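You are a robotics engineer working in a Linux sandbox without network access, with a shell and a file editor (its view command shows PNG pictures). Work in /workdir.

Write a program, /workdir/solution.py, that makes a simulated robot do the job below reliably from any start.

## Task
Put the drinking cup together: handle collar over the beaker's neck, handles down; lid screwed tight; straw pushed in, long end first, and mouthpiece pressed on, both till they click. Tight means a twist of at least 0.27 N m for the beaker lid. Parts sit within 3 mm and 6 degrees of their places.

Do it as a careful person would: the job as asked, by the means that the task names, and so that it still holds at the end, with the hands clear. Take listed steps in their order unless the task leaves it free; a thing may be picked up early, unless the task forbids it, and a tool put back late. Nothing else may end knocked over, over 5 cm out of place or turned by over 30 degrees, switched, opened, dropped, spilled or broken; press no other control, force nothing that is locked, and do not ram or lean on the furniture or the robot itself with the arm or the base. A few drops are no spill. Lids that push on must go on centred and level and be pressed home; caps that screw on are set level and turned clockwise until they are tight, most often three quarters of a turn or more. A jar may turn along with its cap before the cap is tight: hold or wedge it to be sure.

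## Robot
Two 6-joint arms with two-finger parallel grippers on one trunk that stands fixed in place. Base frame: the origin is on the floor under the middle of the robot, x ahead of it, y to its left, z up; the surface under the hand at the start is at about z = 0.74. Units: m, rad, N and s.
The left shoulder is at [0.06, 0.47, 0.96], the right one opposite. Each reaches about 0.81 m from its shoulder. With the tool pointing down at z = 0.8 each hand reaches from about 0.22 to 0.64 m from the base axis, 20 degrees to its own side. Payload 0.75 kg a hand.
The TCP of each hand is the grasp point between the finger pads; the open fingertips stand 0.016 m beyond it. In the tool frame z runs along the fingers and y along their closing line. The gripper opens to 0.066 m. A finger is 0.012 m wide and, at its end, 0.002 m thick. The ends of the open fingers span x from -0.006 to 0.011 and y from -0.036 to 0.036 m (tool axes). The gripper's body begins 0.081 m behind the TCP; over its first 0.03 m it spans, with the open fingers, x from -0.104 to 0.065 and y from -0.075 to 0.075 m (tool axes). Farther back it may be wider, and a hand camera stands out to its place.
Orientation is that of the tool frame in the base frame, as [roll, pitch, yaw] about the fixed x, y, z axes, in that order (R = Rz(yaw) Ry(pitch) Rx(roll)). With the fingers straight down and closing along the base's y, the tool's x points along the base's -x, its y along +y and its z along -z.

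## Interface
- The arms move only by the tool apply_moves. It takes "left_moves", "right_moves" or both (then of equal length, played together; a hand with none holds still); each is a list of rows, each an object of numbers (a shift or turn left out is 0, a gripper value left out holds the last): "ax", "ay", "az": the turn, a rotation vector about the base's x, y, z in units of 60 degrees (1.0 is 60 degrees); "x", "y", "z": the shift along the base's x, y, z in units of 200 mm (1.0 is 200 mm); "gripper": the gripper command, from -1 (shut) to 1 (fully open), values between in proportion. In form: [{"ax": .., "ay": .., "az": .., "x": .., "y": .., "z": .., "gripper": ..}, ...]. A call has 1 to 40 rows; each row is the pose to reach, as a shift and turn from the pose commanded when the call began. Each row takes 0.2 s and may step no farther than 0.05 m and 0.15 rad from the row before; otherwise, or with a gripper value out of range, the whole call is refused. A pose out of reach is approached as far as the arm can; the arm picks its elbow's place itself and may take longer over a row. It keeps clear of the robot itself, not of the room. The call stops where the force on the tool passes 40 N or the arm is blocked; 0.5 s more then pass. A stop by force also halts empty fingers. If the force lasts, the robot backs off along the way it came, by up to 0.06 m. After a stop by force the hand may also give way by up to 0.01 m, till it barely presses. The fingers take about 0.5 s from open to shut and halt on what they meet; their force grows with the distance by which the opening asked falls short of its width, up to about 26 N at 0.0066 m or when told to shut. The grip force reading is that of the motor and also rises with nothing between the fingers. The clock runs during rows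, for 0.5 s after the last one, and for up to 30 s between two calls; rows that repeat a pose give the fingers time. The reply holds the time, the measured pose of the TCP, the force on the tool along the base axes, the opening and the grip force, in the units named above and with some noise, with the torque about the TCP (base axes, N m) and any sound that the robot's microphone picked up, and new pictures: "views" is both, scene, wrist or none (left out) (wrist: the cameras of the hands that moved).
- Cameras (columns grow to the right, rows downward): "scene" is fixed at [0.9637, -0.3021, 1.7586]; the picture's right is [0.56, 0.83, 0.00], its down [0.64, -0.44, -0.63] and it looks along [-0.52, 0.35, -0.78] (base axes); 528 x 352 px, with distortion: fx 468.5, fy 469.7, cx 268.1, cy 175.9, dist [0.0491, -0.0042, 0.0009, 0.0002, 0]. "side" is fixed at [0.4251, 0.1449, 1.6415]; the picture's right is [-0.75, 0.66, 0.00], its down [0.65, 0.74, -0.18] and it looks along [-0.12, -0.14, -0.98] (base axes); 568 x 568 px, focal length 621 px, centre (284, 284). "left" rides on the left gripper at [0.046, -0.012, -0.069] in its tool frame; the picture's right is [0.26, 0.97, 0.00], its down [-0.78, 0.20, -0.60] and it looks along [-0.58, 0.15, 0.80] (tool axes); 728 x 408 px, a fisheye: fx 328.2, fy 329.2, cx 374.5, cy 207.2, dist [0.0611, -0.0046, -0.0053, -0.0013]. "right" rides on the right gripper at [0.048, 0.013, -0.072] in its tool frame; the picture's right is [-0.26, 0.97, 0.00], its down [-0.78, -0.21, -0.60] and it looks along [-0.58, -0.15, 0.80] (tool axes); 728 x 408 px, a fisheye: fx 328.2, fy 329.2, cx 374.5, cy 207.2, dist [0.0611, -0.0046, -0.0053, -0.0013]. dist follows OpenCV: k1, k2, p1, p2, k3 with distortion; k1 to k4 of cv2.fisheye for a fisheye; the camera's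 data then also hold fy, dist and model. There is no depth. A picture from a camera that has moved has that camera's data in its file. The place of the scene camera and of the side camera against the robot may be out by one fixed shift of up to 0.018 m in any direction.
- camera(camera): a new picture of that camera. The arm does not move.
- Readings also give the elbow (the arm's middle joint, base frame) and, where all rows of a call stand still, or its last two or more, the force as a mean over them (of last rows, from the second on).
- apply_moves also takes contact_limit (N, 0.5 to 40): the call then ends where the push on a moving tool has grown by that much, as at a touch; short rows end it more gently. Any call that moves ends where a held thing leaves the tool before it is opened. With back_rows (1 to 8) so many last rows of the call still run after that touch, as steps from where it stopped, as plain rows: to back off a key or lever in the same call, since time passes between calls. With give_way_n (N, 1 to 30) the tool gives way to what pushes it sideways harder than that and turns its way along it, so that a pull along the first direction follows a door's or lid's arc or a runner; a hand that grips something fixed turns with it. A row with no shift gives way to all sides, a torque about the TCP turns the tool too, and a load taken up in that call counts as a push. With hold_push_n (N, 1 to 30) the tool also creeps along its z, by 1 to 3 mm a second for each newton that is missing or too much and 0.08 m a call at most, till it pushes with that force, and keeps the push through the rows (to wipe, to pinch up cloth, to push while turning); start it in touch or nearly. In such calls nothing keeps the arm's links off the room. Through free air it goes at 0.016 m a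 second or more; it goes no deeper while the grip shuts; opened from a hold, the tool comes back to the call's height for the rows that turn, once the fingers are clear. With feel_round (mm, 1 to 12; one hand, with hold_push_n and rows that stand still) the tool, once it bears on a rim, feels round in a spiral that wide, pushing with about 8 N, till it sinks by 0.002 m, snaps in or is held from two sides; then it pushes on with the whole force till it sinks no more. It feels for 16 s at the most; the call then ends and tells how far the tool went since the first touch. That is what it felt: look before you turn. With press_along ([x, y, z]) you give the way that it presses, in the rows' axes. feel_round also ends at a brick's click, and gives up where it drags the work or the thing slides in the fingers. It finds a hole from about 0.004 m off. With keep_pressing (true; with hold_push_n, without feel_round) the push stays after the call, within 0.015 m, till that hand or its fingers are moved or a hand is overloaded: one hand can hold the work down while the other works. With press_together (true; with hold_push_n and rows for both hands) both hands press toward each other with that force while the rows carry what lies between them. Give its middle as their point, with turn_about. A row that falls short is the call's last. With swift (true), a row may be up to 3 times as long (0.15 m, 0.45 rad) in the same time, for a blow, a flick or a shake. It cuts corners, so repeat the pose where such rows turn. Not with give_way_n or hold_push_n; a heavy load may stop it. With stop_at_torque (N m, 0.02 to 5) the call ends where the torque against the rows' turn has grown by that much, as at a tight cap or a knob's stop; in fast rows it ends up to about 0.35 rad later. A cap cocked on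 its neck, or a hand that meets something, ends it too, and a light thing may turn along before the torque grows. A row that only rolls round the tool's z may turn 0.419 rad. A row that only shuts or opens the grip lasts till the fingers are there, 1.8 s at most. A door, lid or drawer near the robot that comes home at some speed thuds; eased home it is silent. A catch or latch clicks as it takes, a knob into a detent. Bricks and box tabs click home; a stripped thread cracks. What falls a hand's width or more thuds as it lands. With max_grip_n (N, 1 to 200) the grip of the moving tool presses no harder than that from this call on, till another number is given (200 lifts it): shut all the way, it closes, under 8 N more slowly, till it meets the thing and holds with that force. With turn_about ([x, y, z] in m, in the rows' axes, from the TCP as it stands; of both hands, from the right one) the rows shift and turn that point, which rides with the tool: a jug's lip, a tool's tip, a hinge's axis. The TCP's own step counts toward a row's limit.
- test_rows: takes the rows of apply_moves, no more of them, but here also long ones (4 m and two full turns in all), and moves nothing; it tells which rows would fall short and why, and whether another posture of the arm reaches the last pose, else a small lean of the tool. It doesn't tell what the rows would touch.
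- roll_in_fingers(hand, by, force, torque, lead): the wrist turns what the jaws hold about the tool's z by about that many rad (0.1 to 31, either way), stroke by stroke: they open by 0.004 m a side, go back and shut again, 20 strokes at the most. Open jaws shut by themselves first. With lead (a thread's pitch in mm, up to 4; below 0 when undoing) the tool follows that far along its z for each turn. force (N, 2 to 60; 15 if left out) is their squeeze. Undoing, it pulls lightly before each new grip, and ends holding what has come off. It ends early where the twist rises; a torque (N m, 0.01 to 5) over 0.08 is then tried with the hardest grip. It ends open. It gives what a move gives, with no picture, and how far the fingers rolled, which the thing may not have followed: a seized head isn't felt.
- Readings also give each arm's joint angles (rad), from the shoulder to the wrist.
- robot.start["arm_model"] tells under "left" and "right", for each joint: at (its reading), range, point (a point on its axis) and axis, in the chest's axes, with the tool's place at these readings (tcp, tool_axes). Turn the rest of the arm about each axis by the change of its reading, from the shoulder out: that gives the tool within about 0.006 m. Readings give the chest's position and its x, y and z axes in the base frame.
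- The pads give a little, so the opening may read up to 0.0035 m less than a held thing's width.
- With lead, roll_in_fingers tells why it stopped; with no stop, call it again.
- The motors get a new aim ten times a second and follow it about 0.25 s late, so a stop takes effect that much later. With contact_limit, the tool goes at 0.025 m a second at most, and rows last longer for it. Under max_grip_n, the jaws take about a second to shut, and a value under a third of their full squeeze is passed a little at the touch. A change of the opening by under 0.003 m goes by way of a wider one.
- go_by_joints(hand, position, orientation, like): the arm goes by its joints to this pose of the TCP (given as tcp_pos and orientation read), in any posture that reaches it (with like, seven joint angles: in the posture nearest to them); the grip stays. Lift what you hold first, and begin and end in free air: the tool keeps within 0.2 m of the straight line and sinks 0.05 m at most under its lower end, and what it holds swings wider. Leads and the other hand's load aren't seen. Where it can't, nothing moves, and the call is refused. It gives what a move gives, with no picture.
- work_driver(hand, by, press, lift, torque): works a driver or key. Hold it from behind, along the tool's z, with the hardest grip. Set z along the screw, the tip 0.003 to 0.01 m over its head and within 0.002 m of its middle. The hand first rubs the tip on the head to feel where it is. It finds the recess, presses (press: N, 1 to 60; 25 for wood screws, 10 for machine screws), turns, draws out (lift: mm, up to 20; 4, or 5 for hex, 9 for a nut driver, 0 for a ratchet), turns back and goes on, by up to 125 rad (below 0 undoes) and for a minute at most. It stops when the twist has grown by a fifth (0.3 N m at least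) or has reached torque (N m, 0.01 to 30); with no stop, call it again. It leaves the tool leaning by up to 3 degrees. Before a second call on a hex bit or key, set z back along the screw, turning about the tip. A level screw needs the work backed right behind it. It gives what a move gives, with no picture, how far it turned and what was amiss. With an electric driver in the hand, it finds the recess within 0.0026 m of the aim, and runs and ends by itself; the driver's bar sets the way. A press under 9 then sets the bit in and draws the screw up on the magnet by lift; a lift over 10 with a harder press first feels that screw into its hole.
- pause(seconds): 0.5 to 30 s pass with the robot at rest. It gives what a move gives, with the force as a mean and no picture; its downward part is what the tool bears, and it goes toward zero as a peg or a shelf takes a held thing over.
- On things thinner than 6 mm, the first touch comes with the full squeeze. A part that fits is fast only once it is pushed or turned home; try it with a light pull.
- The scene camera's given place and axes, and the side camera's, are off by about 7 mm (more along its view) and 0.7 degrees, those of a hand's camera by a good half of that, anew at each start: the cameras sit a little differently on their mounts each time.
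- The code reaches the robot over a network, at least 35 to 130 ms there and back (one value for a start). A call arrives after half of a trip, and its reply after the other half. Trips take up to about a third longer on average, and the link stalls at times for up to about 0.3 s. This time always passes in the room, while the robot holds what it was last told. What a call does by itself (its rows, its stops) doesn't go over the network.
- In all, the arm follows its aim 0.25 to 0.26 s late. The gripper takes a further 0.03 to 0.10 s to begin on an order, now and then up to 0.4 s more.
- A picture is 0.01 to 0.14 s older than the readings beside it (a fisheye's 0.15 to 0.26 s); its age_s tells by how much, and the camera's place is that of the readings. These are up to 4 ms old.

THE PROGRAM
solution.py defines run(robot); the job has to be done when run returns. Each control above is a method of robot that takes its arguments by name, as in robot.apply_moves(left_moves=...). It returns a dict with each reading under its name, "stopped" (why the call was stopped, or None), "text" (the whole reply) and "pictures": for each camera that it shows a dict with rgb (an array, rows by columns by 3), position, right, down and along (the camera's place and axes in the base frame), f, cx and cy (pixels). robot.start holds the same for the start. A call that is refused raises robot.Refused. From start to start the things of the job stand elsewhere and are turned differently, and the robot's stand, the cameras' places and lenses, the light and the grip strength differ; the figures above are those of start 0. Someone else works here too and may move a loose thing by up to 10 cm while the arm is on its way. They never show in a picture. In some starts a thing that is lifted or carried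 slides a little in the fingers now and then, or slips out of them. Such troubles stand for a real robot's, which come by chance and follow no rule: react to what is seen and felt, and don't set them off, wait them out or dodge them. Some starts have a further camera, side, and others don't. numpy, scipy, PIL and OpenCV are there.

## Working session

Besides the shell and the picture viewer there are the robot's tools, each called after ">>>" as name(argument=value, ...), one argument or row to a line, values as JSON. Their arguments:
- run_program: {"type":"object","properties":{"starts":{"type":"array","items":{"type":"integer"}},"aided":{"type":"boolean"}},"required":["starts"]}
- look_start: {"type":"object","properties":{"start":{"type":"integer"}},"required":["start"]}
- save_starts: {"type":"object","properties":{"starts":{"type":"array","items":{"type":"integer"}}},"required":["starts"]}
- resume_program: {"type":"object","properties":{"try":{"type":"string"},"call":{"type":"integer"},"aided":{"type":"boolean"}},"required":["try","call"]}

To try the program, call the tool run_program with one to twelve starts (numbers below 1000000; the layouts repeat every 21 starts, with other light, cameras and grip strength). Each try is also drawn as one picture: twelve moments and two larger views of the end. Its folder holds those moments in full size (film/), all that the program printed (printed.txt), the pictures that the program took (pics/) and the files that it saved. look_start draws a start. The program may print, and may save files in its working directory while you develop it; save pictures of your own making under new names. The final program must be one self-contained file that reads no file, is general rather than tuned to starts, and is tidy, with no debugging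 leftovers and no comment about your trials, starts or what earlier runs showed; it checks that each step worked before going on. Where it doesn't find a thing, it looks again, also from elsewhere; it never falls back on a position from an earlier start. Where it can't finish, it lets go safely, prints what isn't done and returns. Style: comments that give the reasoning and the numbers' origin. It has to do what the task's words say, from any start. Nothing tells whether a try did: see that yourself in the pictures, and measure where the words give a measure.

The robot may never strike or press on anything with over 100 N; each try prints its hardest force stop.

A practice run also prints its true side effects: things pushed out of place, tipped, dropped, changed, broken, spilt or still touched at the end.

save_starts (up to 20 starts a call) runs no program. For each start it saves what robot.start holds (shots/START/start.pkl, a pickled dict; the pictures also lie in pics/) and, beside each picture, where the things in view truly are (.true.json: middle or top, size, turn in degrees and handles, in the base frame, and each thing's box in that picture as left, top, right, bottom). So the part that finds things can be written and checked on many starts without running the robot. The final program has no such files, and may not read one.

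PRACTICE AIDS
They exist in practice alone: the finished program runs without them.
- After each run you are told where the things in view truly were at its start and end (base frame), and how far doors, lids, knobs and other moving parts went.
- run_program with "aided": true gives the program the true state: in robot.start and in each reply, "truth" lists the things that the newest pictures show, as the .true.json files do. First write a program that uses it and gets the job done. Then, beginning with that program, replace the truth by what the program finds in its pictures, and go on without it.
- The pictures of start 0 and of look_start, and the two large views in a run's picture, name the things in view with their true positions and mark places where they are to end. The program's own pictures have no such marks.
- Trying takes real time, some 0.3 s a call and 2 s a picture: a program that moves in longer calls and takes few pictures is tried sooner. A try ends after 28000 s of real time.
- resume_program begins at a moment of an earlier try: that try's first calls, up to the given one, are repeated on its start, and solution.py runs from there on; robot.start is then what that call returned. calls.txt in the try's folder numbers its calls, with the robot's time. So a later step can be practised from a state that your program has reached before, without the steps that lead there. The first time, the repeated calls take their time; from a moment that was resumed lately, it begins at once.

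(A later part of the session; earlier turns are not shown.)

>>> run_program(
  starts=[2,3,6,9,11,18],
  aided=true,
)

```text
start 2: the program ran to its end; ended at 534 s after 380 calls; force stops 0; side effects: none; picture: runs/017_start2/film.png
truly, at the start (base frame, m): drinking beaker middle [0.395, 0.142, 0.789], turned 115.0 degrees; handle collar middle [0.672, 0.159, 0.771], turned 153.0 degrees; beaker lid middle [0.516, 0.18, 0.753], turned 102.0 degrees; valve straw middle [0.429, 0.038, 0.808], turned -59.0 degrees; mouthpiece middle [0.451, 0.0, 0.778], turned -59.0 degrees; lid middle [0.63, 0.38, 0.9], turned -60.0 degrees; straw holder middle [0.44, 0.019, 0.756], turned -59.0 degrees; tumbler middle [0.495, 0.38, 0.786], turned -90.0 degrees; foam ball middle [0.526, -0.151, 0.772], turned -87.0 degrees; travel mug middle [0.63, 0.38, 0.816], turned -60.0 degrees; second target rod middle [0.602, -0.146, 0.774], turned to -0.0 degrees (shut 0.0, open 8.0); wooden peg middle [0.48, 0.55, 0.77], turned -90.0 degrees; wooden peg middle [0.614, 0.532, 0.776], turned -90.0 degrees; foam ball middle [0.691, -0.037, 0.772], turned -83.0 degrees; wooden peg middle [0.48, 0.62, 0.77], turned -90.0 degrees; wooden peg middle [0.614, 0.58, 0.776], turned -90.0 degrees
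truly, at the end (base frame, m): drinking beaker middle [0.394, 0.147, 0.789], turned 100.0 degrees; handle collar middle [0.393, 0.147, 0.793], turned 150.0 degrees; beaker lid middle [0.394, 0.147, 0.837], turned -94.0 degrees; valve straw middle [0.394, 0.147, 0.824], turned -59.0 degrees; mouthpiece middle [0.394, 0.147, 0.893], turned -62.0 degrees; tumbler middle [0.495, 0.38, 0.786], turned -90.0 degrees; lid middle [0.63, 0.38, 0.9], turned -60.0 degrees; foam ball middle [0.558, -0.342, 0.773], turned -75.0 degrees; foam ball middle [0.526, -0.151, 0.772], turned -87.0 degrees; travel mug middle [0.63, 0.38, 0.816], turned -60.0 degrees; wooden peg middle [0.48, 0.55, 0.77], turned -90.0 degrees; fifth target rod middle [0.617, -0.327, 0.774], turned to 0.0 degrees (shut 0.0, open 8.0); foam ball middle [0.515, -0.538, 0.77], turned -53.0 degrees; straw holder middle [0.439, 0.02, 0.756], turned -59.0 degrees; second target rod middle [0.602, -0.146, 0.774], turned to -0.0 degrees (shut 0.0, open 8.0); fourth target rod middle [0.597, -0.477, 0.772], turned to 0.0 degrees (shut 0.0, open 8.0)
truly, parts that move: second target rod turns from 0 (shut) to 8 (open) degrees: -0 at the start, -0 to -0 on the way, -0 at the end; first target rod turns from 0 (shut) to 8 (open) degrees: -0 at the start, -0 to -0 on the way, -0 at the end; fifth target rod turns from 0 (shut) to 8 (open) degrees: 0 at the start, 0 to 0 on the way, 0 at the end; fourth target rod turns from 0 (shut) to 8 (open) degrees: 0 at the start, 0 to 0 on the way, 0 at the end; seventh target button slides from 0 (shut) to 3 (open) mm: -0 at the start, -0 to -0 on the way, -0 at the end; sixth target button slides from 0 (shut) to 3 (open) mm: -0 at the start, -0 to -0 on the way, -0 at the end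; second servo bracket turns from -1 (shut) to 90 (open) degrees: -1.2 at the start, -1.2 to -1.2 on the way, -1.2 at the end

start 3: the program ran to its end; ended at 1018 s after 457 calls; force stops 0; side effects: none; picture: runs/017_start3/film.png
truly, at the start (base frame, m): drinking beaker middle [0.391, 0.117, 0.789], turned -51.0 degrees; handle collar middle [0.623, 0.131, 0.771], turned 121.0 degrees; beaker lid middle [0.494, 0.182, 0.753], turned 92.0 degrees; valve straw middle [0.347, 0.006, 0.808], turned -76.0 degrees; mouthpiece middle [0.358, -0.036, 0.778], turned -76.0 degrees; straw holder middle [0.353, -0.015, 0.756], turned -76.0 degrees; lid middle [0.58, 0.33, 0.9], turned -60.0 degrees; foam ball middle [0.476, -0.201, 0.772], turned -87.0 degrees; tumbler middle [0.445, 0.33, 0.786], turned -90.0 degrees; second target rod middle [0.552, -0.196, 0.774], turned to -0.0 degrees (shut 0.0, open 8.0); travel mug middle [0.58, 0.33, 0.816], turned -60.0 degrees; foam ball middle [0.641, -0.087, 0.772], turned -83.0 degrees; wooden peg middle [0.43, 0.5, 0.77], turned -90.0 degrees; wooden peg middle [0.564, 0.482, 0.776], turned -90.0 degrees; foam ball middle [0.508, -0.392, 0.773], turned -75.0 degrees; first target rod middle [0.701, -0.08, 0.774], turned to -0.0 degrees (shut 0.0, open 8.0)
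truly, at the end (base frame, m): drinking beaker middle [0.391, 0.117, 0.789], turned -51.0 degrees; handle collar middle [0.28, 0.196, 0.763], turned 60.0 degrees; beaker lid middle [0.494, 0.183, 0.753], turned 91.0 degrees; valve straw middle [0.347, 0.006, 0.808], turned -76.0 degrees; mouthpiece middle [0.358, -0.036, 0.778], turned -76.0 degrees; tumbler middle [0.445, 0.33, 0.786], turned -90.0 degrees; lid middle [0.58, 0.33, 0.9], turned -60.0 degrees; foam ball middle [0.476, -0.201, 0.772], turned -87.0 degrees; foam ball middle [0.508, -0.392, 0.773], turned -75.0 degrees; wooden peg middle [0.43, 0.5, 0.77], turned -90.0 degrees; travel mug middle [0.58, 0.33, 0.816], turned -60.0 degrees; second target rod middle [0.552, -0.196, 0.774], turned to -0.0 degrees (shut 0.0, open 8.0); fifth target rod middle [0.567, -0.377, 0.774], turned to 0.0 degrees (shut 0.0, open 8.0); wooden peg middle [0.43, 0.57, 0.77], turned -90.0 degrees; straw holder middle [0.353, -0.015, 0.756], turned -76.0 degrees; wooden peg middle [0.564, 0.482, 0.776], turned -90.0 degrees
truly, parts that move: second target rod turns from 0 (shut) to 8 (open) degrees: -0 at the start, -0 to -0 on the way, -0 at the end; first target rod turns from 0 (shut) to 8 (open) degrees: -0 at the start, -0 to -0 on the way, -0 at the end; fifth target rod turns from 0 (shut) to 8 (open) degrees: 0 at the start, 0 to 0 on the way, 0 at the end; fourth target rod turns from 0 (shut) to 8 (open) degrees: 0 at the start, 0 to 0 on the way, 0 at the end; seventh target button slides from 0 (shut) to 3 (open) mm: -0 at the start, -0 to -0 on the way, -0 at the end; sixth target button slides from 0 (shut) to 3 (open) mm: -0 at the start, -0 to -0 on the way, -0 at the end

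start 6: the program ran to its end; ended at 236 s after 77 calls; force stops 0; side effects: none; picture: runs/017_start6/film.png
truly, at the start (base frame, m): drinking beaker middle [0.392, 0.047, 0.789], turned -107.0 degrees; handle collar middle [0.679, 0.132, 0.771], turned -56.0 degrees; beaker lid middle [0.496, 0.123, 0.753], turned 170.0 degrees; valve straw middle [0.329, -0.037, 0.808], turned -102.0 degrees; mouthpiece middle [0.32, -0.08, 0.778], turned -102.0 degrees; straw holder middle [0.324, -0.058, 0.756], turned -102.0 degrees; foam ball middle [0.476, -0.201, 0.772], turned -87.0 degrees; lid middle [0.58, 0.33, 0.9], turned -60.0 degrees; tumbler middle [0.445, 0.33, 0.786], turned -90.0 degrees; second target rod middle [0.552, -0.196, 0.774], turned to -0.0 degrees (shut 0.0, open 8.0); travel mug middle [0.58, 0.33, 0.816], turned -60.0 degrees; foam ball middle [0.641, -0.087, 0.772], turned -83.0 degrees; wooden peg middle [0.43, 0.5, 0.77], turned -90.0 degrees; foam ball middle [0.508, -0.392, 0.773], turned -75.0 degrees; first target rod middle [0.701, -0.08, 0.774], turned to -0.0 degrees (shut 0.0, open 8.0); fifth target rod middle [0.567, -0.377, 0.774], turned to 0.0 degrees (shut 0.0, open 8.0)
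truly, at the end (base frame, m): drinking beaker middle [0.392, 0.047, 0.789], turned -107.0 degrees; handle collar middle [0.713, 0.079, 0.771], turned -56.0 degrees; beaker lid middle [0.496, 0.123, 0.753], turned 170.0 degrees; valve straw middle [0.329, -0.037, 0.808], turned -102.0 degrees; mouthpiece middle [0.32, -0.08, 0.778], turned -102.0 degrees; tumbler middle [0.445, 0.33, 0.786], turned -90.0 degrees; lid middle [0.58, 0.33, 0.9], turned -60.0 degrees; foam ball middle [0.476, -0.201, 0.772], turned -87.0 degrees; foam ball middle [0.508, -0.392, 0.773], turned -75.0 degrees; wooden peg middle [0.43, 0.5, 0.77], turned -90.0 degrees; travel mug middle [0.58, 0.33, 0.816], turned -60.0 degrees; straw holder middle [0.324, -0.058, 0.756], turned -102.0 degrees; second target rod middle [0.552, -0.196, 0.774], turned to -0.0 degrees (shut 0.0, open 8.0); fifth target rod middle [0.567, -0.377, 0.774], turned to 0.0 degrees (shut 0.0, open 8.0); wooden peg middle [0.43, 0.57, 0.77], turned -90.0 degrees; wooden peg middle [0.564, 0.482, 0.776], turned -90.0 degrees
truly, parts that move: second target rod turns from 0 (shut) to 8 (open) degrees: -0 at the start, -0 to -0 on the way, -0 at the end; first target rod turns from 0 (shut) to 8 (open) degrees: -0 at the start, -0 to -0 on the way, -0 at the end; fifth target rod turns from 0 (shut) to 8 (open) degrees: 0 at the start, 0 to 0 on the way, 0 at the end; fourth target rod turns from 0 (shut) to 8 (open) degrees: 0 at the start, 0 to 0 on the way, 0 at the end; seventh target button slides from 0 (shut) to 3 (open) mm: -0 at the start, -0 to -0 on the way, -0 at the end; sixth target button slides from 0 (shut) to 3 (open) mm: -0 at the start, -0 to -0 on the way, -0 at the end; speed dial turns from -40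 (shut) to 40 (open) degrees: 40 at the start, 40 to 40 on the way, 40 at the end; fifth target button slides from 0 (shut) to 3 (open) mm: -0 at the start, -0 to -0 on the way, -0 at the end

start 9: the program ran to its end; ended at 587 s after 387 calls; force stops 0; side effects: none; picture: runs/017_start9/film.png
truly, at the start (base frame, m): drinking beaker middle [0.263, -0.046, 0.789], turned -77.0 degrees; handle collar middle [0.681, 0.181, 0.771], turned 153.0 degrees; beaker lid middle [0.461, 0.227, 0.753], turned 79.0 degrees; valve straw middle [0.278, 0.11, 0.808], turned -50.0 degrees; mouthpiece middle [0.306, 0.076, 0.778], turned -50.0 degrees; foam ball middle [0.476, -0.101, 0.772], turned -87.0 degrees; lid middle [0.58, 0.43, 0.9], turned -60.0 degrees; straw holder middle [0.292, 0.093, 0.756], turned -50.0 degrees; second target rod middle [0.552, -0.096, 0.774], turned to -0.0 degrees (shut 0.0, open 8.0); tumbler middle [0.445, 0.43, 0.786], turned -90.0 degrees; travel mug middle [0.58, 0.43, 0.816], turned -60.0 degrees; foam ball middle [0.508, -0.292, 0.773], turned -75.0 degrees; foam ball middle [0.641, 0.013, 0.772], turned -83.0 degrees; fifth target rod middle [0.567, -0.277, 0.774], turned to 0.0 degrees (shut 0.0, open 8.0); first target rod middle [0.701, 0.02, 0.774], turned to -0.0 degrees (shut 0.0, open 8.0); wooden peg middle [0.43, 0.6, 0.77], turned -90.0 degrees
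truly, at the end (base frame, m): drinking beaker middle [0.257, -0.047, 0.789], turned -92.0 degrees; handle collar middle [0.256, -0.047, 0.793], turned -134.0 degrees; beaker lid middle [0.257, -0.047, 0.837], turned -129.0 degrees; valve straw middle [0.243, 0.022, 0.806], turned -57.0 degrees; mouthpiece middle [0.305, 0.076, 0.778], turned -50.0 degrees; tumbler middle [0.445, 0.43, 0.786], turned -90.0 degrees; foam ball middle [0.508, -0.292, 0.773], turned -75.0 degrees; lid middle [0.58, 0.43, 0.9], turned -60.0 degrees; straw holder middle [0.291, 0.093, 0.756], turned -50.0 degrees; foam ball middle [0.465, -0.488, 0.77], turned -53.0 degrees; fifth target rod middle [0.567, -0.277, 0.774], turned to 0.0 degrees (shut 0.0, open 8.0); foam ball middle [0.476, -0.101, 0.772], turned -87.0 degrees; travel mug middle [0.58, 0.43, 0.816], turned -60.0 degrees; fourth target rod middle [0.547, -0.427, 0.772], turned to 0.0 degrees (shut 0.0, open 8.0); foam ball middle [0.47, -0.577, 0.783], turned -57.0 degrees; second target rod middle [0.552, -0.096, 0.774], turned to -0.0 degrees (shut 0.0, open 8.0)
truly, parts that move: second target rod turns from 0 (shut) to 8 (open) degrees: -0 at the start, -0 to -0 on the way, -0 at the end; fifth target rod turns from 0 (shut) to 8 (open) degrees: 0 at the start, 0 to 0 on the way, 0 at the end; first target rod turns from 0 (shut) to 8 (open) degrees: -0 at the start, -0 to -0 on the way, -0 at the end; fourth target rod turns from 0 (shut) to 8 (open) degrees: 0 at the start, 0 to 0 on the way, 0 at the end; sixth target rod turns from 0 (shut) to 8 (open) degrees: 0 at the start, 0 to 0 on the way, 0 at the end; first servo bracket turns from -2 (shut) to 90 (open) degrees: -1.6 at the start, -1.6 to -1.6 on the way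, -1.6 at the end; seventh target button slides from 0 (shut) to 3 (open) mm: -0 at the start, -0 to -0 on the way, -0 at the end; fifth servo bracket turns from -1 (shut) to 90 (open) degrees: -1.4 at the start, -1.4 to -1.4 on the way, -1.4 at the end

start 11: the program ran to its end; ended at 554 s after 418 calls; force stops 0; side effects: dc handles is still touched; picture: runs/017_start11/film.png
truly, at the start (base frame, m): drinking beaker middle [0.48, 0.063, 0.789], turned 146.0 degrees; handle collar middle [0.658, 0.107, 0.771], turned 158.0 degrees; beaker lid middle [0.38, 0.217, 0.753], turned 140.0 degrees; valve straw middle [0.319, -0.054, 0.808], turned -71.0 degrees; mouthpiece middle [0.333, -0.096, 0.778], turned -71.0 degrees; straw holder middle [0.326, -0.075, 0.756], turned -71.0 degrees; foam ball middle [0.476, -0.201, 0.772], turned -87.0 degrees; second target rod middle [0.552, -0.196, 0.774], turned to -0.0 degrees (shut 0.0, open 8.0); lid middle [0.58, 0.33, 0.9], turned -60.0 degrees; tumbler middle [0.445, 0.33, 0.786], turned -90.0 degrees; foam ball middle [0.641, -0.087, 0.772], turned -83.0 degrees; travel mug middle [0.58, 0.33, 0.816], turned -60.0 degrees; foam ball middle [0.508, -0.392, 0.773], turned -75.0 degrees; first target rod middle [0.701, -0.08, 0.774], turned to -0.0 degrees (shut 0.0, open 8.0)
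truly, at the end (base frame, m): drinking beaker middle [0.326, 0.275, 0.977], turned 127.0 degrees; handle collar middle [0.326, 0.274, 0.981], turned 144.0 degrees; beaker lid middle [0.329, 0.272, 1.025], turned -63.0 degrees; valve straw middle [0.328, 0.272, 1.012], turned -78.0 degrees; mouthpiece middle [0.322, -0.019, 0.754], turned -69.0 degrees; tumbler middle [0.445, 0.33, 0.786], turned -90.0 degrees; lid middle [0.58, 0.33, 0.9], turned -60.0 degrees; foam ball middle [0.476, -0.201, 0.772], turned -87.0 degrees; foam ball middle [0.508, -0.392, 0.773], turned -75.0 degrees; wooden peg middle [0.43, 0.5, 0.77], turned -90.0 degrees; straw holder middle [0.327, -0.078, 0.756], turned -72.0 degrees; travel mug middle [0.58, 0.33, 0.816], turned -60.0 degrees; second target rod middle [0.552, -0.196, 0.774], turned to -0.0 degrees (shut 0.0, open 8.0); fifth target rod middle [0.567, -0.377, 0.774], turned to 0.0 degrees (shut 0.0, open 8.0); wooden peg middle [0.43, 0.57, 0.77], turned -90.0 degrees; wooden peg middle [0.564, 0.482, 0.776], turned -90.0 degrees
truly, parts that move: second target rod turns from 0 (shut) to 8 (open) degrees: -0 at the start, -0 to -0 on the way, -0 at the end; first target rod turns from 0 (shut) to 8 (open) degrees: -0 at the start, -0 to -0 on the way, -0 at the end; fifth target rod turns from 0 (shut) to 8 (open) degrees: 0 at the start, 0 to 0 on the way, 0 at the end; fourth target rod turns from 0 (shut) to 8 (open) degrees: 0 at the start, 0 to 0 on the way, 0 at the end; seventh target button slides from 0 (shut) to 3 (open) mm: -0 at the start, -0 to -0 on the way, -0 at the end; first servo bracket turns from -2 (shut) to 90 (open) degrees: -1.6 at the start, -1.6 to -1.6 on the way, -1.6 at the end; sixth target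 button slides from 0 (shut) to 3 (open) mm: -0 at the start, -0 to -0 on the way, -0 at the end

start 18: the program ran to its end; ended at 414 s after 183 calls; force stops 0; side effects: dc handles is still touched; picture: runs/017_start18/film.png
truly, at the start (base frame, m): drinking beaker middle [0.445, -0.032, 0.789], turned -96.0 degrees; handle collar middle [0.612, 0.072, 0.771], turned 114.0 degrees; beaker lid middle [0.381, 0.104, 0.753], turned 34.0 degrees; valve straw middle [0.472, -0.113, 0.808], turned -76.0 degrees; mouthpiece middle [0.482, -0.156, 0.778], turned -76.0 degrees; lid middle [0.58, 0.28, 0.9], turned -60.0 degrees; tumbler middle [0.445, 0.28, 0.786], turned -90.0 degrees; foam ball middle [0.476, -0.251, 0.772], turned -87.0 degrees; travel mug middle [0.58, 0.28, 0.816], turned -60.0 degrees; straw holder middle [0.477, -0.135, 0.756], turned -76.0 degrees; second target rod middle [0.552, -0.246, 0.774], turned to -0.0 degrees (shut 0.0, open 8.0); wooden peg middle [0.43, 0.45, 0.77], turned -90.0 degrees; foam ball middle [0.641, -0.137, 0.772], turned -83.0 degrees
truly, at the end (base frame, m): drinking beaker middle [0.354, -0.296, 0.774], turned -42.0 degrees; handle collar middle [0.315, -0.349, 0.992], turned 128.0 degrees; beaker lid middle [0.381, 0.104, 0.753], turned 34.0 degrees; valve straw middle [0.472, -0.113, 0.808], turned -76.0 degrees; mouthpiece middle [0.482, -0.156, 0.778], turned -76.0 degrees; tumbler middle [0.445, 0.28, 0.786], turned -90.0 degrees; lid middle [0.58, 0.28, 0.9], turned -60.0 degrees; foam ball middle [0.476, -0.251, 0.772], turned -87.0 degrees; wooden peg middle [0.43, 0.45, 0.77], turned -90.0 degrees; foam ball middle [0.508, -0.442, 0.773], turned -75.0 degrees; travel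 mug middle [0.58, 0.28, 0.816], turned -60.0 degrees; second target rod middle [0.552, -0.246, 0.774], turned to -0.0 degrees (shut 0.0, open 8.0); wooden peg middle [0.43, 0.52, 0.77], turned -90.0 degrees; straw holder middle [0.477, -0.135, 0.756], turned -76.0 degrees; fifth target rod middle [0.567, -0.427, 0.774], turned to 0.0 degrees (shut 0.0, open 8.0); wooden peg middle [0.564, 0.432, 0.776], turned -90.0 degrees
truly, parts that move: second target rod turns from 0 (shut) to 8 (open) degrees: -0 at the start, -0 to -0 on the way, -0 at the end; first target rod turns from 0 (shut) to 8 (open) degrees: -0 at the start, -0 to -0 on the way, -0 at the end; fifth target rod turns from 0 (shut) to 8 (open) degrees: 0 at the start, 0 to 0 on the way, 0 at the end; seventh target button slides from 0 (shut) to 3 (open) mm: -0 at the start, -0 to -0 on the way, -0 at the end; sixth target button slides from 0 (shut) to 3 (open) mm: -0 at the start, -0 to -0 on the way, -0 at the end; fifth target button slides from 0 (shut) to 3 (open) mm: -0 at the start, -0 to -0 on the way, -0 at the end; speed dial turns from -40 (shut) to 40 (open) degrees: 40 at the start, 40 to 40 on the way, 40 at the end; fourth target rod turns from 0 (shut) to 8 (open) degrees: 0 at the start, 0 to 0 on the way, 0 at the end
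```

```bash
cd /workdir && ls && wc -l src/*.py dev/*.py dev/*.sh && cat dev/mk.sh dev/ev.sh dev/sum.sh
```

```text
dev
pics
runs
shots
solution.py
src
start0
    97 src/10_geom.py
    95 src/20_shapes.py
   376 src/30_vision.py
    68 src/35_fingers.py
   244 src/40_arm.py
   215 src/50_world.py
    73 src/55_clutter.py
   198 src/60_plan.py
   218 src/65_hands.py
   252 src/70_job.py
    43 dev/20_shapes_old.py
   270 dev/30_vision_old.py
    64 dev/base0.py
    51 dev/cal.py
    58 dev/cal2.py
    12 dev/calls.py
    15 dev/cl.py
    18 dev/crop.py
    19 dev/drop.py
    15 dev/ds.py
     7 dev/ed.py
    24 dev/err.py
    30 dev/fing0.py
    75 dev/fing1.py
    94 dev/hooks.py
    22 dev/lag.py
    26 dev/lay.py
    19 dev/lst.py
    15 dev/mont.py
    28 dev/pl.py
    23 dev/roc.py
    35 dev/stiff.py
    21 dev/sv.py
    17 dev/t1.py
    12 dev/t2.py
   118 dev/t3.py
     6 dev/t4.py
     7 dev/tq.py
     3 dev/ev.sh
     3 dev/mk.sh
     3 dev/sum.sh
  2989 total
#!/bin/bash
# usage: mk.sh [extra files]  -> dev build with hooks
cd /workdir; cat src/*.py "$@" dev/hooks.py > solution.py
#!/bin/bash
# notable events of runs
for d in /workdir/runs/$1*; do echo "== $(basename $d): $(grep -c '> take' $d/log.txt) takes, torque $(grep '< stroke' $d/log.txt | awk '{print $5,$6}' | tr '\n' ' ') snaps $(grep -c '< press heard' $d/log.txt)"; grep -E 'PRINT|REFUSED|enter False|set_down|press_again|> find|put_aside|Traceback|Error|TEXT|< watch' $d/log.txt | grep -vE 'stops so far|heard: snap$' | cut -c1-150 | head -${2:-10}; done
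#!/bin/bash
# step summary of a run
grep -vE ' look |> (watch|park|enter|stroke|leave|press|recover)|stops so far|mount' /workdir/runs/$1/log.txt | cut -c1-${2:-130}
```

```bash
cd /workdir && cat src/10_geom.py src/20_shapes.py
```

```text
import copy
import itertools
from collections import namedtuple

import cv2
import numpy as np
from scipy.linalg import block_diag
from scipy.ndimage import gaussian_filter, maximum_filter
from scipy.spatial import KDTree
from scipy.spatial.transform import Rotation

MM = 0.001
DEG = np.pi / 180
EX, EY, EZ = np.eye(3)
TABLE = 0.74  # Height of the table, from the robot's description.


# ---------------------------------------------------------------------------------------------
# Rigid motions. A pose is a 4 x 4 matrix.
# ---------------------------------------------------------------------------------------------

def norm(v):
    return np.linalg.norm(v, axis=-1)


def unit(v):
    return v / (norm(v)[..., None] + 1e-12)


def wrap(angle):
    return (angle + np.pi) % (2 * np.pi) - np.pi


def bearing(v):
    return np.arctan2(v[1], v[0])


def angle_between(a, b):
    return np.arccos(np.clip(unit(a) @ unit(b), -1, 1))


def turn(vector):
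    return cv2.Rodrigues(np.asarray(vector, float))[0]


def turn_vector(rotation):
    return Rotation.from_matrix(rotation).as_rotvec()


def turn_onto(a, b):
    """The smallest turn that takes direction a to direction b."""
    return turn(unit(np.cross(a, b)) * angle_between(a, b))


def make_pose(position=(0, 0, 0), rotation=None):
    pose = np.eye(4)
    pose[:3, 3] = position
    if rotation is not None:
        pose[:3, :3] = rotation
    return pose


def inverse(pose):
    return make_pose(-pose[:3, :3].T @ pose[:3, 3], pose[:3, :3].T)


def carry(pose, points):
    return np.asarray(points) @ pose[:3, :3].T + pose[:3, 3]


def shifted(pose, by):
    return make_pose(pose[:3, 3] + by, pose[:3, :3])


def turned(pose, rotation, about=None):
    about = pose[:3, 3] if about is None else about
    return make_pose(about + rotation @ (pose[:3, 3] - about), rotation @ pose[:3, :3])


def difference(a, b):
    """Shift and turn (six numbers) that take pose a to pose b."""
    return np.r_[b[:3, 3] - a[:3, 3], turn_vector(b[:3, :3] @ a[:3, :3].T)]


def moved(pose, step):
    return make_pose(pose[:3, 3] + step[:3], turn(step[3:]) @ pose[:3, :3])


def all_round(pose, count=24):
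    """The pose turned about its own z in even steps."""
    return [pose @ make_pose(rotation=turn(2 * np.pi * i / count * EZ)) for i in range(count)]


def lean(pose):
    return angle_between(pose[:3, 2], EZ)


# ---------------------------------------------------------------------------------------------
# Shapes. Each is a list of convex pieces, with its origin in the middle of its underside.
# The sizes (mm) were measured by fitting these outlines to close pictures of the parts.
# ---------------------------------------------------------------------------------------------

PIECE = 18  # Longest piece, mm: the fisheye bends longer edges by more than a pixel.


def sweep(first, last):
    """The convex pieces between two like polygons."""
    count = int(np.ceil(norm((last - first).mean(0)) / PIECE))
    cuts = [first + (last - first) * t for t in np.linspace(0, 1, count + 1)]
    return [np.vstack(pair) * MM for pair in zip(cuts, cuts[1:])]


def lathe(profile):
    """A round body from its (radius, height) profile."""
    sides = 48 if max(r for r, _ in profile) > 10 else 20
    a = np.arange(sides) * 2 * np.pi / sides
    rings = [np.c_[r * np.cos(a), r * np.sin(a), np.full(sides, z)] for r, z in profile]
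    return [piece for pair in zip(rings, rings[1:]) for piece in sweep(*pair)]


def rounded(u0, u1, v0, v1, corner):
    """A rectangle with its corners cut off."""
    return np.array([(u + su * du, v + sv * dv) for u, su in ((u0, 1), (u1, -1))
                     for v, sv in ((v0, 1), (v1, -1)) for du, dv in ((corner, 0), (0, corner))])


def bar(section, axis, start, end):
    section = np.asarray(section, float)
    return sweep(np.insert(section, axis, start, axis=1), np.insert(section, axis, end, axis=1))


def collar_shape():
    """A ring with two L-shaped handles along x. It stands on the handles' ends."""
    wall = np.insert(rounded(27.15, 34.3, 49.4, 61.5, 0.5), 1, 0, axis=1)
    cuts = [wall @ turn(a * EZ) for a in np.linspace(0, 2 * np.pi, 37)]
    handle = (bar(rounded(-11, 11, 51.7, 60.3, 1.7), 0, 32, 64.5)
              + bar(rounded(56.1, 66.2, -11, 11, 1.7), 2, 0.8, 58.6))
    return ([piece for pair in zip(cuts, cuts[1:]) for piece in sweep(*pair)]
            + handle + [piece * [-1, 1, 1] for piece in handle])


SHAPES = {
    # The beaker's grey foot hardly differs from the table, so only the white body is fitted.
    "beaker": lathe([(29, 8.5), (29, 68.3), (32, 68.3), (32, 71.9), (26.5, 71.9), (26.5, 98.4)]),
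    "collar": collar_shape(),
    "lid": lathe([(30.9, 0.8), (30.9, 16.4), (29.2, 18.3), (8.5, 18.3), (8.5, 26.4)]),
    "holder": bar(rounded(-30.1, 30.1, 1.2, 23.5, 0.5), 0, -38, 38),
    "straw": lathe([(4.03, 0), (4.03, 92.4), (7.05, 92.4), (7.05, 105.8), (4.05, 105.8), (4.05, 131.7)]),
    "mouthpiece": lathe([(7.4, 0), (7.45, 14.9), (5.1, 21.1), (5.5, 27), (4.1, 29)]),
}
POINTS = {name: np.unique(np.vstack(shape).round(5), axis=0) for name, shape in SHAPES.items()}
POINTS["beaker"] = np.vstack([POINTS["beaker"]] + lathe([(37, 0), (37, 6)]))
HEIGHT = {name: points[:, 2].max() for name, points in POINTS.items()}

# The ways in which each thing can rest on the table, as turns (degrees) about its x and y.
RESTS = {"beaker": [(0, 0)], "collar": [(0, 0), (65, 0), (180, 0), (0, 90)], "lid": [(0, 0), (180, 0), (90, 0)],
         "holder": [(0, 0)], "straw": [(88, 0)], "mouthpiece": [(0, 0), (90, 0)]}
# Where the straw (in a hole) and the mouthpiece (over a peg) stand in the holder.
IN_HOLDER = {"straw": np.array([-22, 0, 2]) * MM, "mouthpiece": np.array([22, 0, 24]) * MM}
# Height of each part's underside over the beaker's in the finished cup.
SEAT = {"collar": 22.5 * MM, "lid": 84 * MM, "straw": 18 * MM, "mouthpiece": 138.4 * MM}
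# The same height where the part, coming down, first meets the cup ...
ENTRY = {"collar": 49 * MM, "lid": 98.4 * MM, "straw": 110.4 * MM, "mouthpiece": 149.7 * MM}
# ... and the middle of the end that meets it, in the part's own axes.
MOUTH = {name: EZ * (49.4 * MM if name == "collar" else 0) for name in SEAT}


def resting(name, place, yaw=0.0, tip=None):
    """The pose of a thing on the table with its middle over `place`."""
    tip = tip or RESTS[name][0]
    rotation = turn(yaw * EZ) @ turn(np.r_[tip, 0] * DEG)
    middle = rotation[:, 2] * HEIGHT[name] / 2
    lowest = (POINTS[name] @ rotation[2]).min() if any(tip) else 0
    return make_pose([place[0] - middle[0], place[1] - middle[1], TABLE - lowest], rotation)


def all_rests(name, place, step):
    """All the ways in which a thing can lie at a place, turned by `step` degrees at a time."""
    for tip in RESTS[name]:
        repeat = 360 if sum(tip) % 180 else 180 if name in ("collar", "holder") else 1
        yield [resting(name, place, yaw * DEG, tip) for yaw in range(0, repeat, step)]


def look_alikes(name, pose):
    """The poses in which a part fills the same space."""
    return all_round(pose, 2 if name == "collar" else 24)


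def middle_of(name, pose):
    return carry(pose, EZ * HEIGHT[name] / 2)
```

```bash
cd /workdir && cat src/30_vision.py
```

```text
# ---------------------------------------------------------------------------------------------
# Pictures
# ---------------------------------------------------------------------------------------------

# The colours of each thing once grey is evened out, from deep shade to overexposure, as a polygon
# of (hue in degrees, saturation in percent). Drawn round the histograms of their pixels.
COLOURS = {
    "lid": ((203, 24), (235, 24), (235, 100), (203, 100)),
    "collar": ((165, 22), (196, 22), (196, 100), (165, 100)),
    "mouthpiece": ((6, 45), (26, 45), (32, 57), (36, 60), (35, 100), (6, 100)),
    "straw": ((36, 100), (38, 57), (43, 44), (52, 38), (66, 33), (66, 100)),
    "holder": ((27, 18), (28, 45), (33, 55), (38, 55), (43, 42), (52, 36), (63, 32), (63, 10), (45, 14)),
    "ball": ((285, 20), (340, 20), (340, 100), (285, 100)),
}
PALETTES = {name: cv2.fillPoly(np.zeros((101, 361), np.uint8), [np.int32(corners)], 1)
            for name, corners in COLOURS.items()}
FAINT = 13  # Grey levels of colour that the pictures' grain stays under.


class Picture:
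    """A picture with its lens. The camera sits at `mount` on the Guess `carrier`."""

    def __init__(self, data, carrier, mount, grey, blinds=()):
        self.carrier, self.mount = carrier, mount
        self.focal = np.array([data["f"], data.get("fy", data["f"])])
        self.centre = np.array([data["cx"], data["cy"]])
        self.fisheye = data.get("model") == "fisheye"
        radial = list(data.get("dist", [0, 0]))[:4 if self.fisheye else 2]
        self.bend = np.array(radial[::-1] + [1.0])
        self.rgb = data["rgb"].astype(np.float32)
        self.size = np.array(self.rgb.shape[1::-1])
        even = np.where(self.rgb > 250, 1, np.minimum(self.rgb * grey.mean() / grey / 255, 1))
        self.hsv = cv2.cvtColor(even.astype(np.float32), cv2.COLOR_RGB2HSV)
        self.strengths = {}
        self.blinds = self.draw(blinds, inverse(mount))

    def camera(self):
        return self.carrier.world() @ self.mount

    def seen_from(self, pose):
        return inverse(self.camera()) @ pose

    def project(self, points):
        """Pixels of points that are given in the camera's axes."""
        off = np.hypot(points[..., 0], points[..., 1]) + 1e-12
        depth = points[..., 2]
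        t = np.minimum(np.arctan2(off, depth) if self.fisheye else off / np.maximum(depth, 1e-3), 1.5)
        return points[..., :2] * (t * np.polyval(self.bend, t * t) / off)[..., None] * self.focal + self.centre

    def pixel(self, points):
        return self.project(carry(inverse(self.camera()), points))

    def ray(self, pixel):
        """The direction, in the base frame, in which a pixel looks."""
        flat = (np.asarray(pixel) - self.centre) / self.focal
        t = bent = norm(flat)
        for _ in range(8):
            t = bent / np.polyval(self.bend, t * t)
        t = t if self.fisheye else np.arctan(t)
        return self.camera()[:3, :3] @ np.r_[unit(flat) * np.sin(t), np.cos(t)]

    def point_at_height(self, pixel, height):
        eye, ray = self.camera()[:3, 3], self.ray(pixel)
        return eye + ray * (height - eye[2]) / min(ray[2], -1e-3)

    def within(self, pixels, margin=0):
        return ((pixels >= margin) & (pixels <= self.size - 1 - margin)).all(-1)

    def strength(self, name):
        """How strongly each pixel shows the thing's colour, in grey levels; 0 where it doesn't."""
        if name not in self.strengths:
            hue, saturation, bright = cv2.split(self.hsv)
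            if name == "beaker":  # The table and the beaker's grey foot stay under about 100 grey levels.
                value = np.maximum(255 * bright * (1 - saturation) - 85, 0) * (saturation < 0.2)
            else:
                value = 255 * bright * saturation * PALETTES[name][np.int32(100 * saturation), np.int32(hue)]
            self.strengths[name] = value.astype(np.float32)
        return self.strengths[name]

    def mask(self, name):
        return self.strength(name) > FAINT

    def draw(self, shape, pose):
        """Rough distance image of a shape (pose in the camera's axes); infinite beside it."""
        image = np.full(self.rgb.shape[:2], np.inf, np.float32)
        pieces = [carry(pose, piece) for piece in shape]
        for distance, piece in sorted(((norm(p.mean(0)), p) for p in pieces), key=lambda item: -item[0]):
            if piece[:, 2].max() > 0:
                hull = cv2.convexHull(np.rint(self.project(piece) * 16).astype(np.int32))
                cv2.fillConvexPoly(image, hull, float(distance), shift=4)
        return image

    def outline(self, shape, pose, spacing=3.0):
        """Points of a shape (in its own axes) on its outline, and the outward normals there."""
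        points, flats, normals, sides, starts = [], [], [], [], [0]
        for piece in shape:
            flat = self.project(carry(pose, piece))
            loop = cv2.convexHull(flat.astype(np.float32), returnPoints=False)[:, 0]
            loop = np.r_[loop, loop[0]]
            steps = np.diff(flat[loop], axis=0)
            outward = unit(steps[:, ::-1] * [1, -1])
            run = np.r_[0, np.cumsum(norm(steps))]
            at = np.arange(spacing / 2, run[-1], spacing)
            side = np.searchsorted(run, at) - 1
            share = ((at - run[side]) / (run[side + 1] - run[side]))[:, None]
            points.append(piece[loop[side]] * (1 - share) + piece[loop[side + 1]] * share)
            flats.append(flat[loop[side]] + steps[side] * share)
            normals.append(outward[side])
            sides.append(np.c_[outward, -(outward * flat[loop[:-1]]).sum(1)])
            starts.append(starts[-1] + len(steps))
        points, flats, normals, sides = map(np.vstack, (points, flats, normals, sides))
        keep = np.flatnonzero(self.within(flats, 4))
        for beyond in (0.05, 3.0):  # No other piece may cover the point or lie just outside it.
            probe = np.c_[flats[keep] + normals[keep] * beyond, np.ones(len(keep))]
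            keep = keep[(np.maximum.reduceat(probe @ sides.T, starts[:-1], axis=1) > 0).all(1)]
        return points[keep], normals[keep]

    def edges(self, name, pixels, normals, reach):
        """How far along each normal the thing's colour ends, whether such an end was found, and
        where none can be told."""
        steps = np.arange(-reach - 3, reach + 3.1, 0.5)
        where = pixels[:, None] + normals[:, None] * steps[:, None]
        rgb, strength = sample(self.rgb, where), sample(self.strength(name), where)
        slope = norm(rgb[:, 7:-5] - rgb[:, 5:-7]) + 0.5 * norm(rgb[:, 8:-4] - rgb[:, 4:-8])
        inside, outside = strength[:, 2:-10], strength[:, 11:-1]
        is_end = (inside > FAINT) & (outside < 0.35 * inside)
        offsets, found = peaks(slope, is_end & (slope > 12), steps[6:-6])
        # White has its like in walls and windows, other colours fade under glare, and all in deep shade.
        doubt = strength[:, -1] > FAINT if name == "beaker" else rgb[:, :5].min(2).mean(1) > 150
        doubt |= rgb[:, 4:9].max(2).min(1) < 25
        return offsets, found, ~found & doubt


def sample(image, pixels, how=cv2.INTER_LINEAR):
    return cv2.remap(image, pixels.astype(np.float32), None, how, borderMode=cv2.BORDER_REPLICATE)


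def peaks(values, allowed, steps):
    """Per row, the place of the best allowed local maximum (near ones preferred), if there is one."""
    before, middle, after = values[:, :-2], values[:, 1:-1], values[:, 2:]
    score = (middle * (middle >= before) * (middle > after) * allowed[:, 1:-1]
             * np.exp(-(steps[1:-1] / steps[-1]) ** 2))
    at = np.arange(len(values)), score.argmax(1)
    bend = np.minimum(before[at] + after[at] - 2 * middle[at], -1e-9)
    between = np.clip((before[at] - after[at]) / (2 * bend), -0.5, 0.5)
    return steps[at[1] + 1] + between * (steps[1] - steps[0]), score[at] > 0


# ---------------------------------------------------------------------------------------------
# Fitting outlines to pictures
# ---------------------------------------------------------------------------------------------

def spread(shift, tilt, axes=np.eye(3), lever=np.zeros(3)):
    """The ways in which a pose may be off, as columns of one standard deviation each.

    Shifts and turns go along `axes`; the turns are about the point at `lever` from the origin."""
    shifts, turns = axes * np.broadcast_to(shift, 3), axes * np.broadcast_to(tilt, 3)
    return np.block([[shifts, np.cross(lever, turns.T).T], [np.zeros((3, 3)), turns]])


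class Unknowns:
    """Numbers that a fit has to find, each scaled so that its prior is a standard normal.

    The groups (slices) in `jumpy` have long tails: mostly small, but now and then large."""

    def __init__(self, count, jumpy=()):
        self.values, self.covariance, self.jumpy = np.zeros(count), np.eye(count), jumpy

    def stiffness(self):
        stiffness = np.ones(len(self.values))
        for group in self.jumpy:
            stiffness[group] = 1 / (1 + self.values[group] @ self.values[group] / 6)
        return stiffness


class Guess:
    """An uncertain pose in the frame of the Guess `parent` (None: the base frame).

    `ways` tells how the unknowns shift and turn it."""

    def __init__(self, pose, ways, unknowns, parent=None, name=None):
        self.prior, self.ways, self.unknowns, self.parent, self.name = pose, ways, unknowns, parent, name
        self.expected = 0  # Points of its outline that should be in view ...
        self.support = 0  # ... and those that lie on an edge of the right colour.

    def pose(self):
        return moved(self.prior, self.ways @ self.unknowns.values)

    def world(self):
        return self.pose() if self.parent is None else self.parent.world() @ self.pose()

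    def chain(self):
        return [self] + (self.parent.chain() if self.parent else [])

    def share(self):
        return self.support / max(self.expected, 1)

    def effect(self, points, pulls):
        """The change, per unknown, of how far riding points lie along `pulls` (base frame)."""
        axes = np.eye(3) if self.parent is None else self.parent.world()[:3, :3]
        return np.c_[pulls @ axes, np.cross(points - self.world()[:3, 3], pulls) @ axes] @ self.ways


def independent(*entries):
    """Guesses, from (pose, ways, name), whose errors have nothing to do with each other."""
    ways = block_diag(*[entry[1] for entry in entries])
    unknowns = Unknowns(ways.shape[1])
    return [Guess(pose, ways[6 * i:6 * i + 6], unknowns, name=name) for i, (pose, _, name) in enumerate(entries)]


def adjust(matches, tolerance):
    """Sets the unknowns so that model points meet their pixels along the normals.

    A match is (picture, guess, points, normals, pixels, noise). Each gets a small free offset
    as well, because blur and glare make a thing look about 0.2 pixels larger or smaller."""
    unknowns = matches[0][1].unknowns
    count = len(unknowns.values)
    state = np.r_[unknowns.values, np.zeros(len(matches))]
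    for _ in range(5):
        stiffness = np.r_[unknowns.stiffness(), np.ones(len(matches))]
        normal_matrix, gradient = np.diag(stiffness), stiffness * state
        for index, (picture, guess, points, normals, pixels, noise) in enumerate(matches, count):
            camera = picture.camera()
            world = carry(guess.world(), points)
            local = carry(inverse(camera), world)
            flat = picture.project(local)
            slopes = (picture.project(local[:, None] + 1e-6 * np.eye(3)) - flat[:, None]) / 1e-6
            pulls = (slopes * normals[:, None]).sum(2) @ camera[:3, :3].T
            rows = np.zeros((len(points), len(state)))
            rows[:, index] = 0.2
            for sign, chain in ((1, guess.chain()), (-1, picture.carrier.chain())):
                for link in chain:
                    rows[:, :count] += sign * link.effect(world, pulls)
            miss = ((flat - pixels) * normals).sum(1) + 0.2 * state[index]
            weight = 1 / (noise * (1 + (miss / tolerance) ** 2)) ** 2
            normal_matrix += rows.T @ (rows * weight[:, None])
            gradient += rows.T @ (miss * weight)
        covariance = np.linalg.inv(normal_matrix)
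        state = state - covariance @ gradient
        unknowns.values, unknowns.covariance = state[:count], covariance[:count, :count]


def covers(picture, guesses):
    """For each guess, where in the picture something nearer hides it (with a few pixels to spare)."""
    drawn = {g.name: picture.draw(SHAPES[g.name], picture.seen_from(g.world())) for g in guesses}
    wider = {name: cv2.erode(image, np.ones((7, 7))) for name, image in drawn.items()}
    blinds = cv2.erode(picture.blinds, np.ones((7, 7)))
    result = []
    for guess in guesses:
        # Distances are those of the pieces' middles, so in doubt a thing counts as hidden.
        # What stands in the holder is seen against it, though.
        hidden = blinds < wider[guess.name] + 12 * MM
        for name, image in wider.items():
            if name != guess.name:
                hidden |= image < wider[guess.name] + (0 if name == "holder" else 12 * MM)
        result.append(hidden)
    return result


def fit_edges(pictures, guesses, reaches=(9, 5, 3, 2)):
    """Draws the outlines of the guesses onto the edges, looking less far (pixels) each time."""
    for reach in reaches:
        matches = []
        for guess in guesses:
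            guess.support = guess.expected = 0
        for picture in pictures:
            for guess, hidden in zip(guesses, covers(picture, guesses)):
                pose = picture.seen_from(guess.world())
                points, normals = picture.outline(SHAPES[guess.name], pose)
                if not len(points):
                    continue
                pixels = picture.project(carry(pose, points))
                free = ~hidden[tuple(np.rint(pixels).astype(int).T[::-1])]
                offsets, found, doubt = picture.edges(guess.name, pixels, normals, reach)
                use = free & found
                guess.support += (use & (abs(offsets) < 1.3)).sum()
                guess.expected += (free & ~doubt).sum()
                if use.sum() >= 8:
                    # Neighbouring points err alike: all of them count as about 30 independent ones.
                    noise = 0.15 * reach * np.sqrt(1 + use.sum() / 30)
                    matches.append((picture, guess, points[use], normals[use],
                                    (pixels + normals * offsets[:, None])[use], noise))
        if matches:
            adjust(matches, 0.6 * reach)


def slide(picture, name, pose, hidden, reach):
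    """The shift (pixels) that best lays a silhouette on a patch of its colour, and how well (to 1)."""
    inside = np.isfinite(picture.draw(SHAPES[name], picture.seen_from(pose))).astype(np.uint8)
    area = cv2.countNonZero(inside)
    if area < 20:
        return np.zeros(2), 0.0
    around = cv2.dilate(inside, np.ones((9, 9)))
    x, y, w, h = cv2.boundingRect(around)
    box = np.s_[y:y + h, x:x + w]
    pattern = 2 * inside[box].astype(np.float32) - around[box]
    window = np.s_[y:y + h + 2 * reach, x:x + w + 2 * reach]
    coloured, unknown = (np.pad(image, reach)[window].astype(np.float32)
                         for image in (picture.mask(name), hidden & ~picture.mask(name)))
    score = cv2.matchTemplate(coloured, pattern, cv2.TM_CCORR)
    shown = area - cv2.matchTemplate(unknown, inside[box].astype(np.float32), cv2.TM_CCORR)
    far = norm(np.moveaxis(np.indices(score.shape), 0, -1) - reach) / reach
    _, best, _, at = cv2.minMaxLoc(score / (0.7 * shown + 0.3 * area) * (1 - 0.1 * far))
    return np.array(at) - reach, best


def fit_blobs(pictures, guesses, reach):
    """Brings the guesses near enough to the patches of their colours for fit_edges to take over."""
    matches = []
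    for picture in pictures:
        for guess, hidden in zip(guesses, covers(picture, guesses)):
            shift, quality = slide(picture, guess.name, guess.world(), hidden, reach)
            shown = picture.within(picture.pixel(carry(guess.world(), POINTS[guess.name])))
            if quality > 0.45 and shown.mean() > 0.4:
                middle = np.tile(POINTS[guess.name][shown].mean(0), (2, 1))
                pixels = picture.pixel(carry(guess.world(), middle)) + shift
                matches.append((picture, guess, middle, np.eye(2), pixels, 1.5))
    if matches:
        adjust(matches, 3 * reach)


def on_work_area(point):
    """The part of the table that the hands can reach, in front of the robot's base plate."""
    return 0.15 < point[0] < 0.85 and abs(point[1]) < 0.45


def patches(picture, name):
    """Places on the table where a patch of the thing's colour has about the thing's size."""
    mask = cv2.morphologyEx(picture.mask(name).astype(np.uint8), cv2.MORPH_OPEN, np.ones((2, 2)))
    _, _, stats, centres = cv2.connectedComponentsWithStats(cv2.morphologyEx(mask, cv2.MORPH_CLOSE, np.ones((5, 5))))
    places = []
    for area, centre in zip(stats[1:, cv2.CC_STAT_AREA], centres[1:]):
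        level = middle_of(name, resting(name, (0, 0)))[2]
        place = picture.point_at_height(centre, level)
        if area >= 15 and on_work_area(place):
            pose = picture.seen_from(resting(name, place))
            ratio = area / max(np.isfinite(picture.draw(SHAPES[name], pose)).sum(), 1)
            if 0.25 < ratio < 3.5:
                places.append((abs(np.log(ratio)), place))
    return [place for _, place in sorted(places, key=lambda item: item[0])[:4]]


def search(picture, name, camera_ways):
    """The pose of a thing that rests anywhere on the table in this picture, or None."""
    picture = copy.copy(picture)
    carrier = picture.carrier.world()
    if name == "beaker":  # The parts that are on it already hide some of it.
        picture.blinds = np.where(picture.mask("collar") | picture.mask("lid"), np.float32(0), picture.blinds)
    hidden = np.isfinite(picture.blinds)

    def slid(pose):
        shift, quality = slide(picture, name, pose, hidden, 40)
        middle = middle_of(name, pose)
        return quality, shifted(pose, picture.point_at_height(picture.pixel(middle) + shift, middle[2]) - middle)

    starts = []
    for place in patches(picture, name):
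        for poses in all_rests(name, place, 12):
            middle = middle_of(name, poses[0])
            along_ray = picture.point_at_height(picture.pixel(place), middle[2]) - middle
            starts += sorted((slid(shifted(pose, along_ray)) for pose in poses), key=lambda item: -item[0])[:3]
    fits = []
    for quality, pose in sorted(starts, key=lambda item: -item[0])[:7]:
        if quality > 0.25:
            picture.carrier, guess = independent((carrier, camera_ways, None), (pose, on_table(10 * MM, 10 * DEG), name))
            fit_edges([picture], [guess], (12, 9, 6, 4, 3, 2))
            _, quality = slide(picture, name, guess.pose(), hidden, 1)
            if guess.support >= 18 and guess.share() > 0.65 and quality > 0.5:
                fits.append((guess.share() + quality, guess.pose()))
    return max(fits, key=lambda item: item[0])[1] if fits else None


def on_table(shift, yaw):
    return spread([shift, shift, 0], [0, 0, yaw])
```

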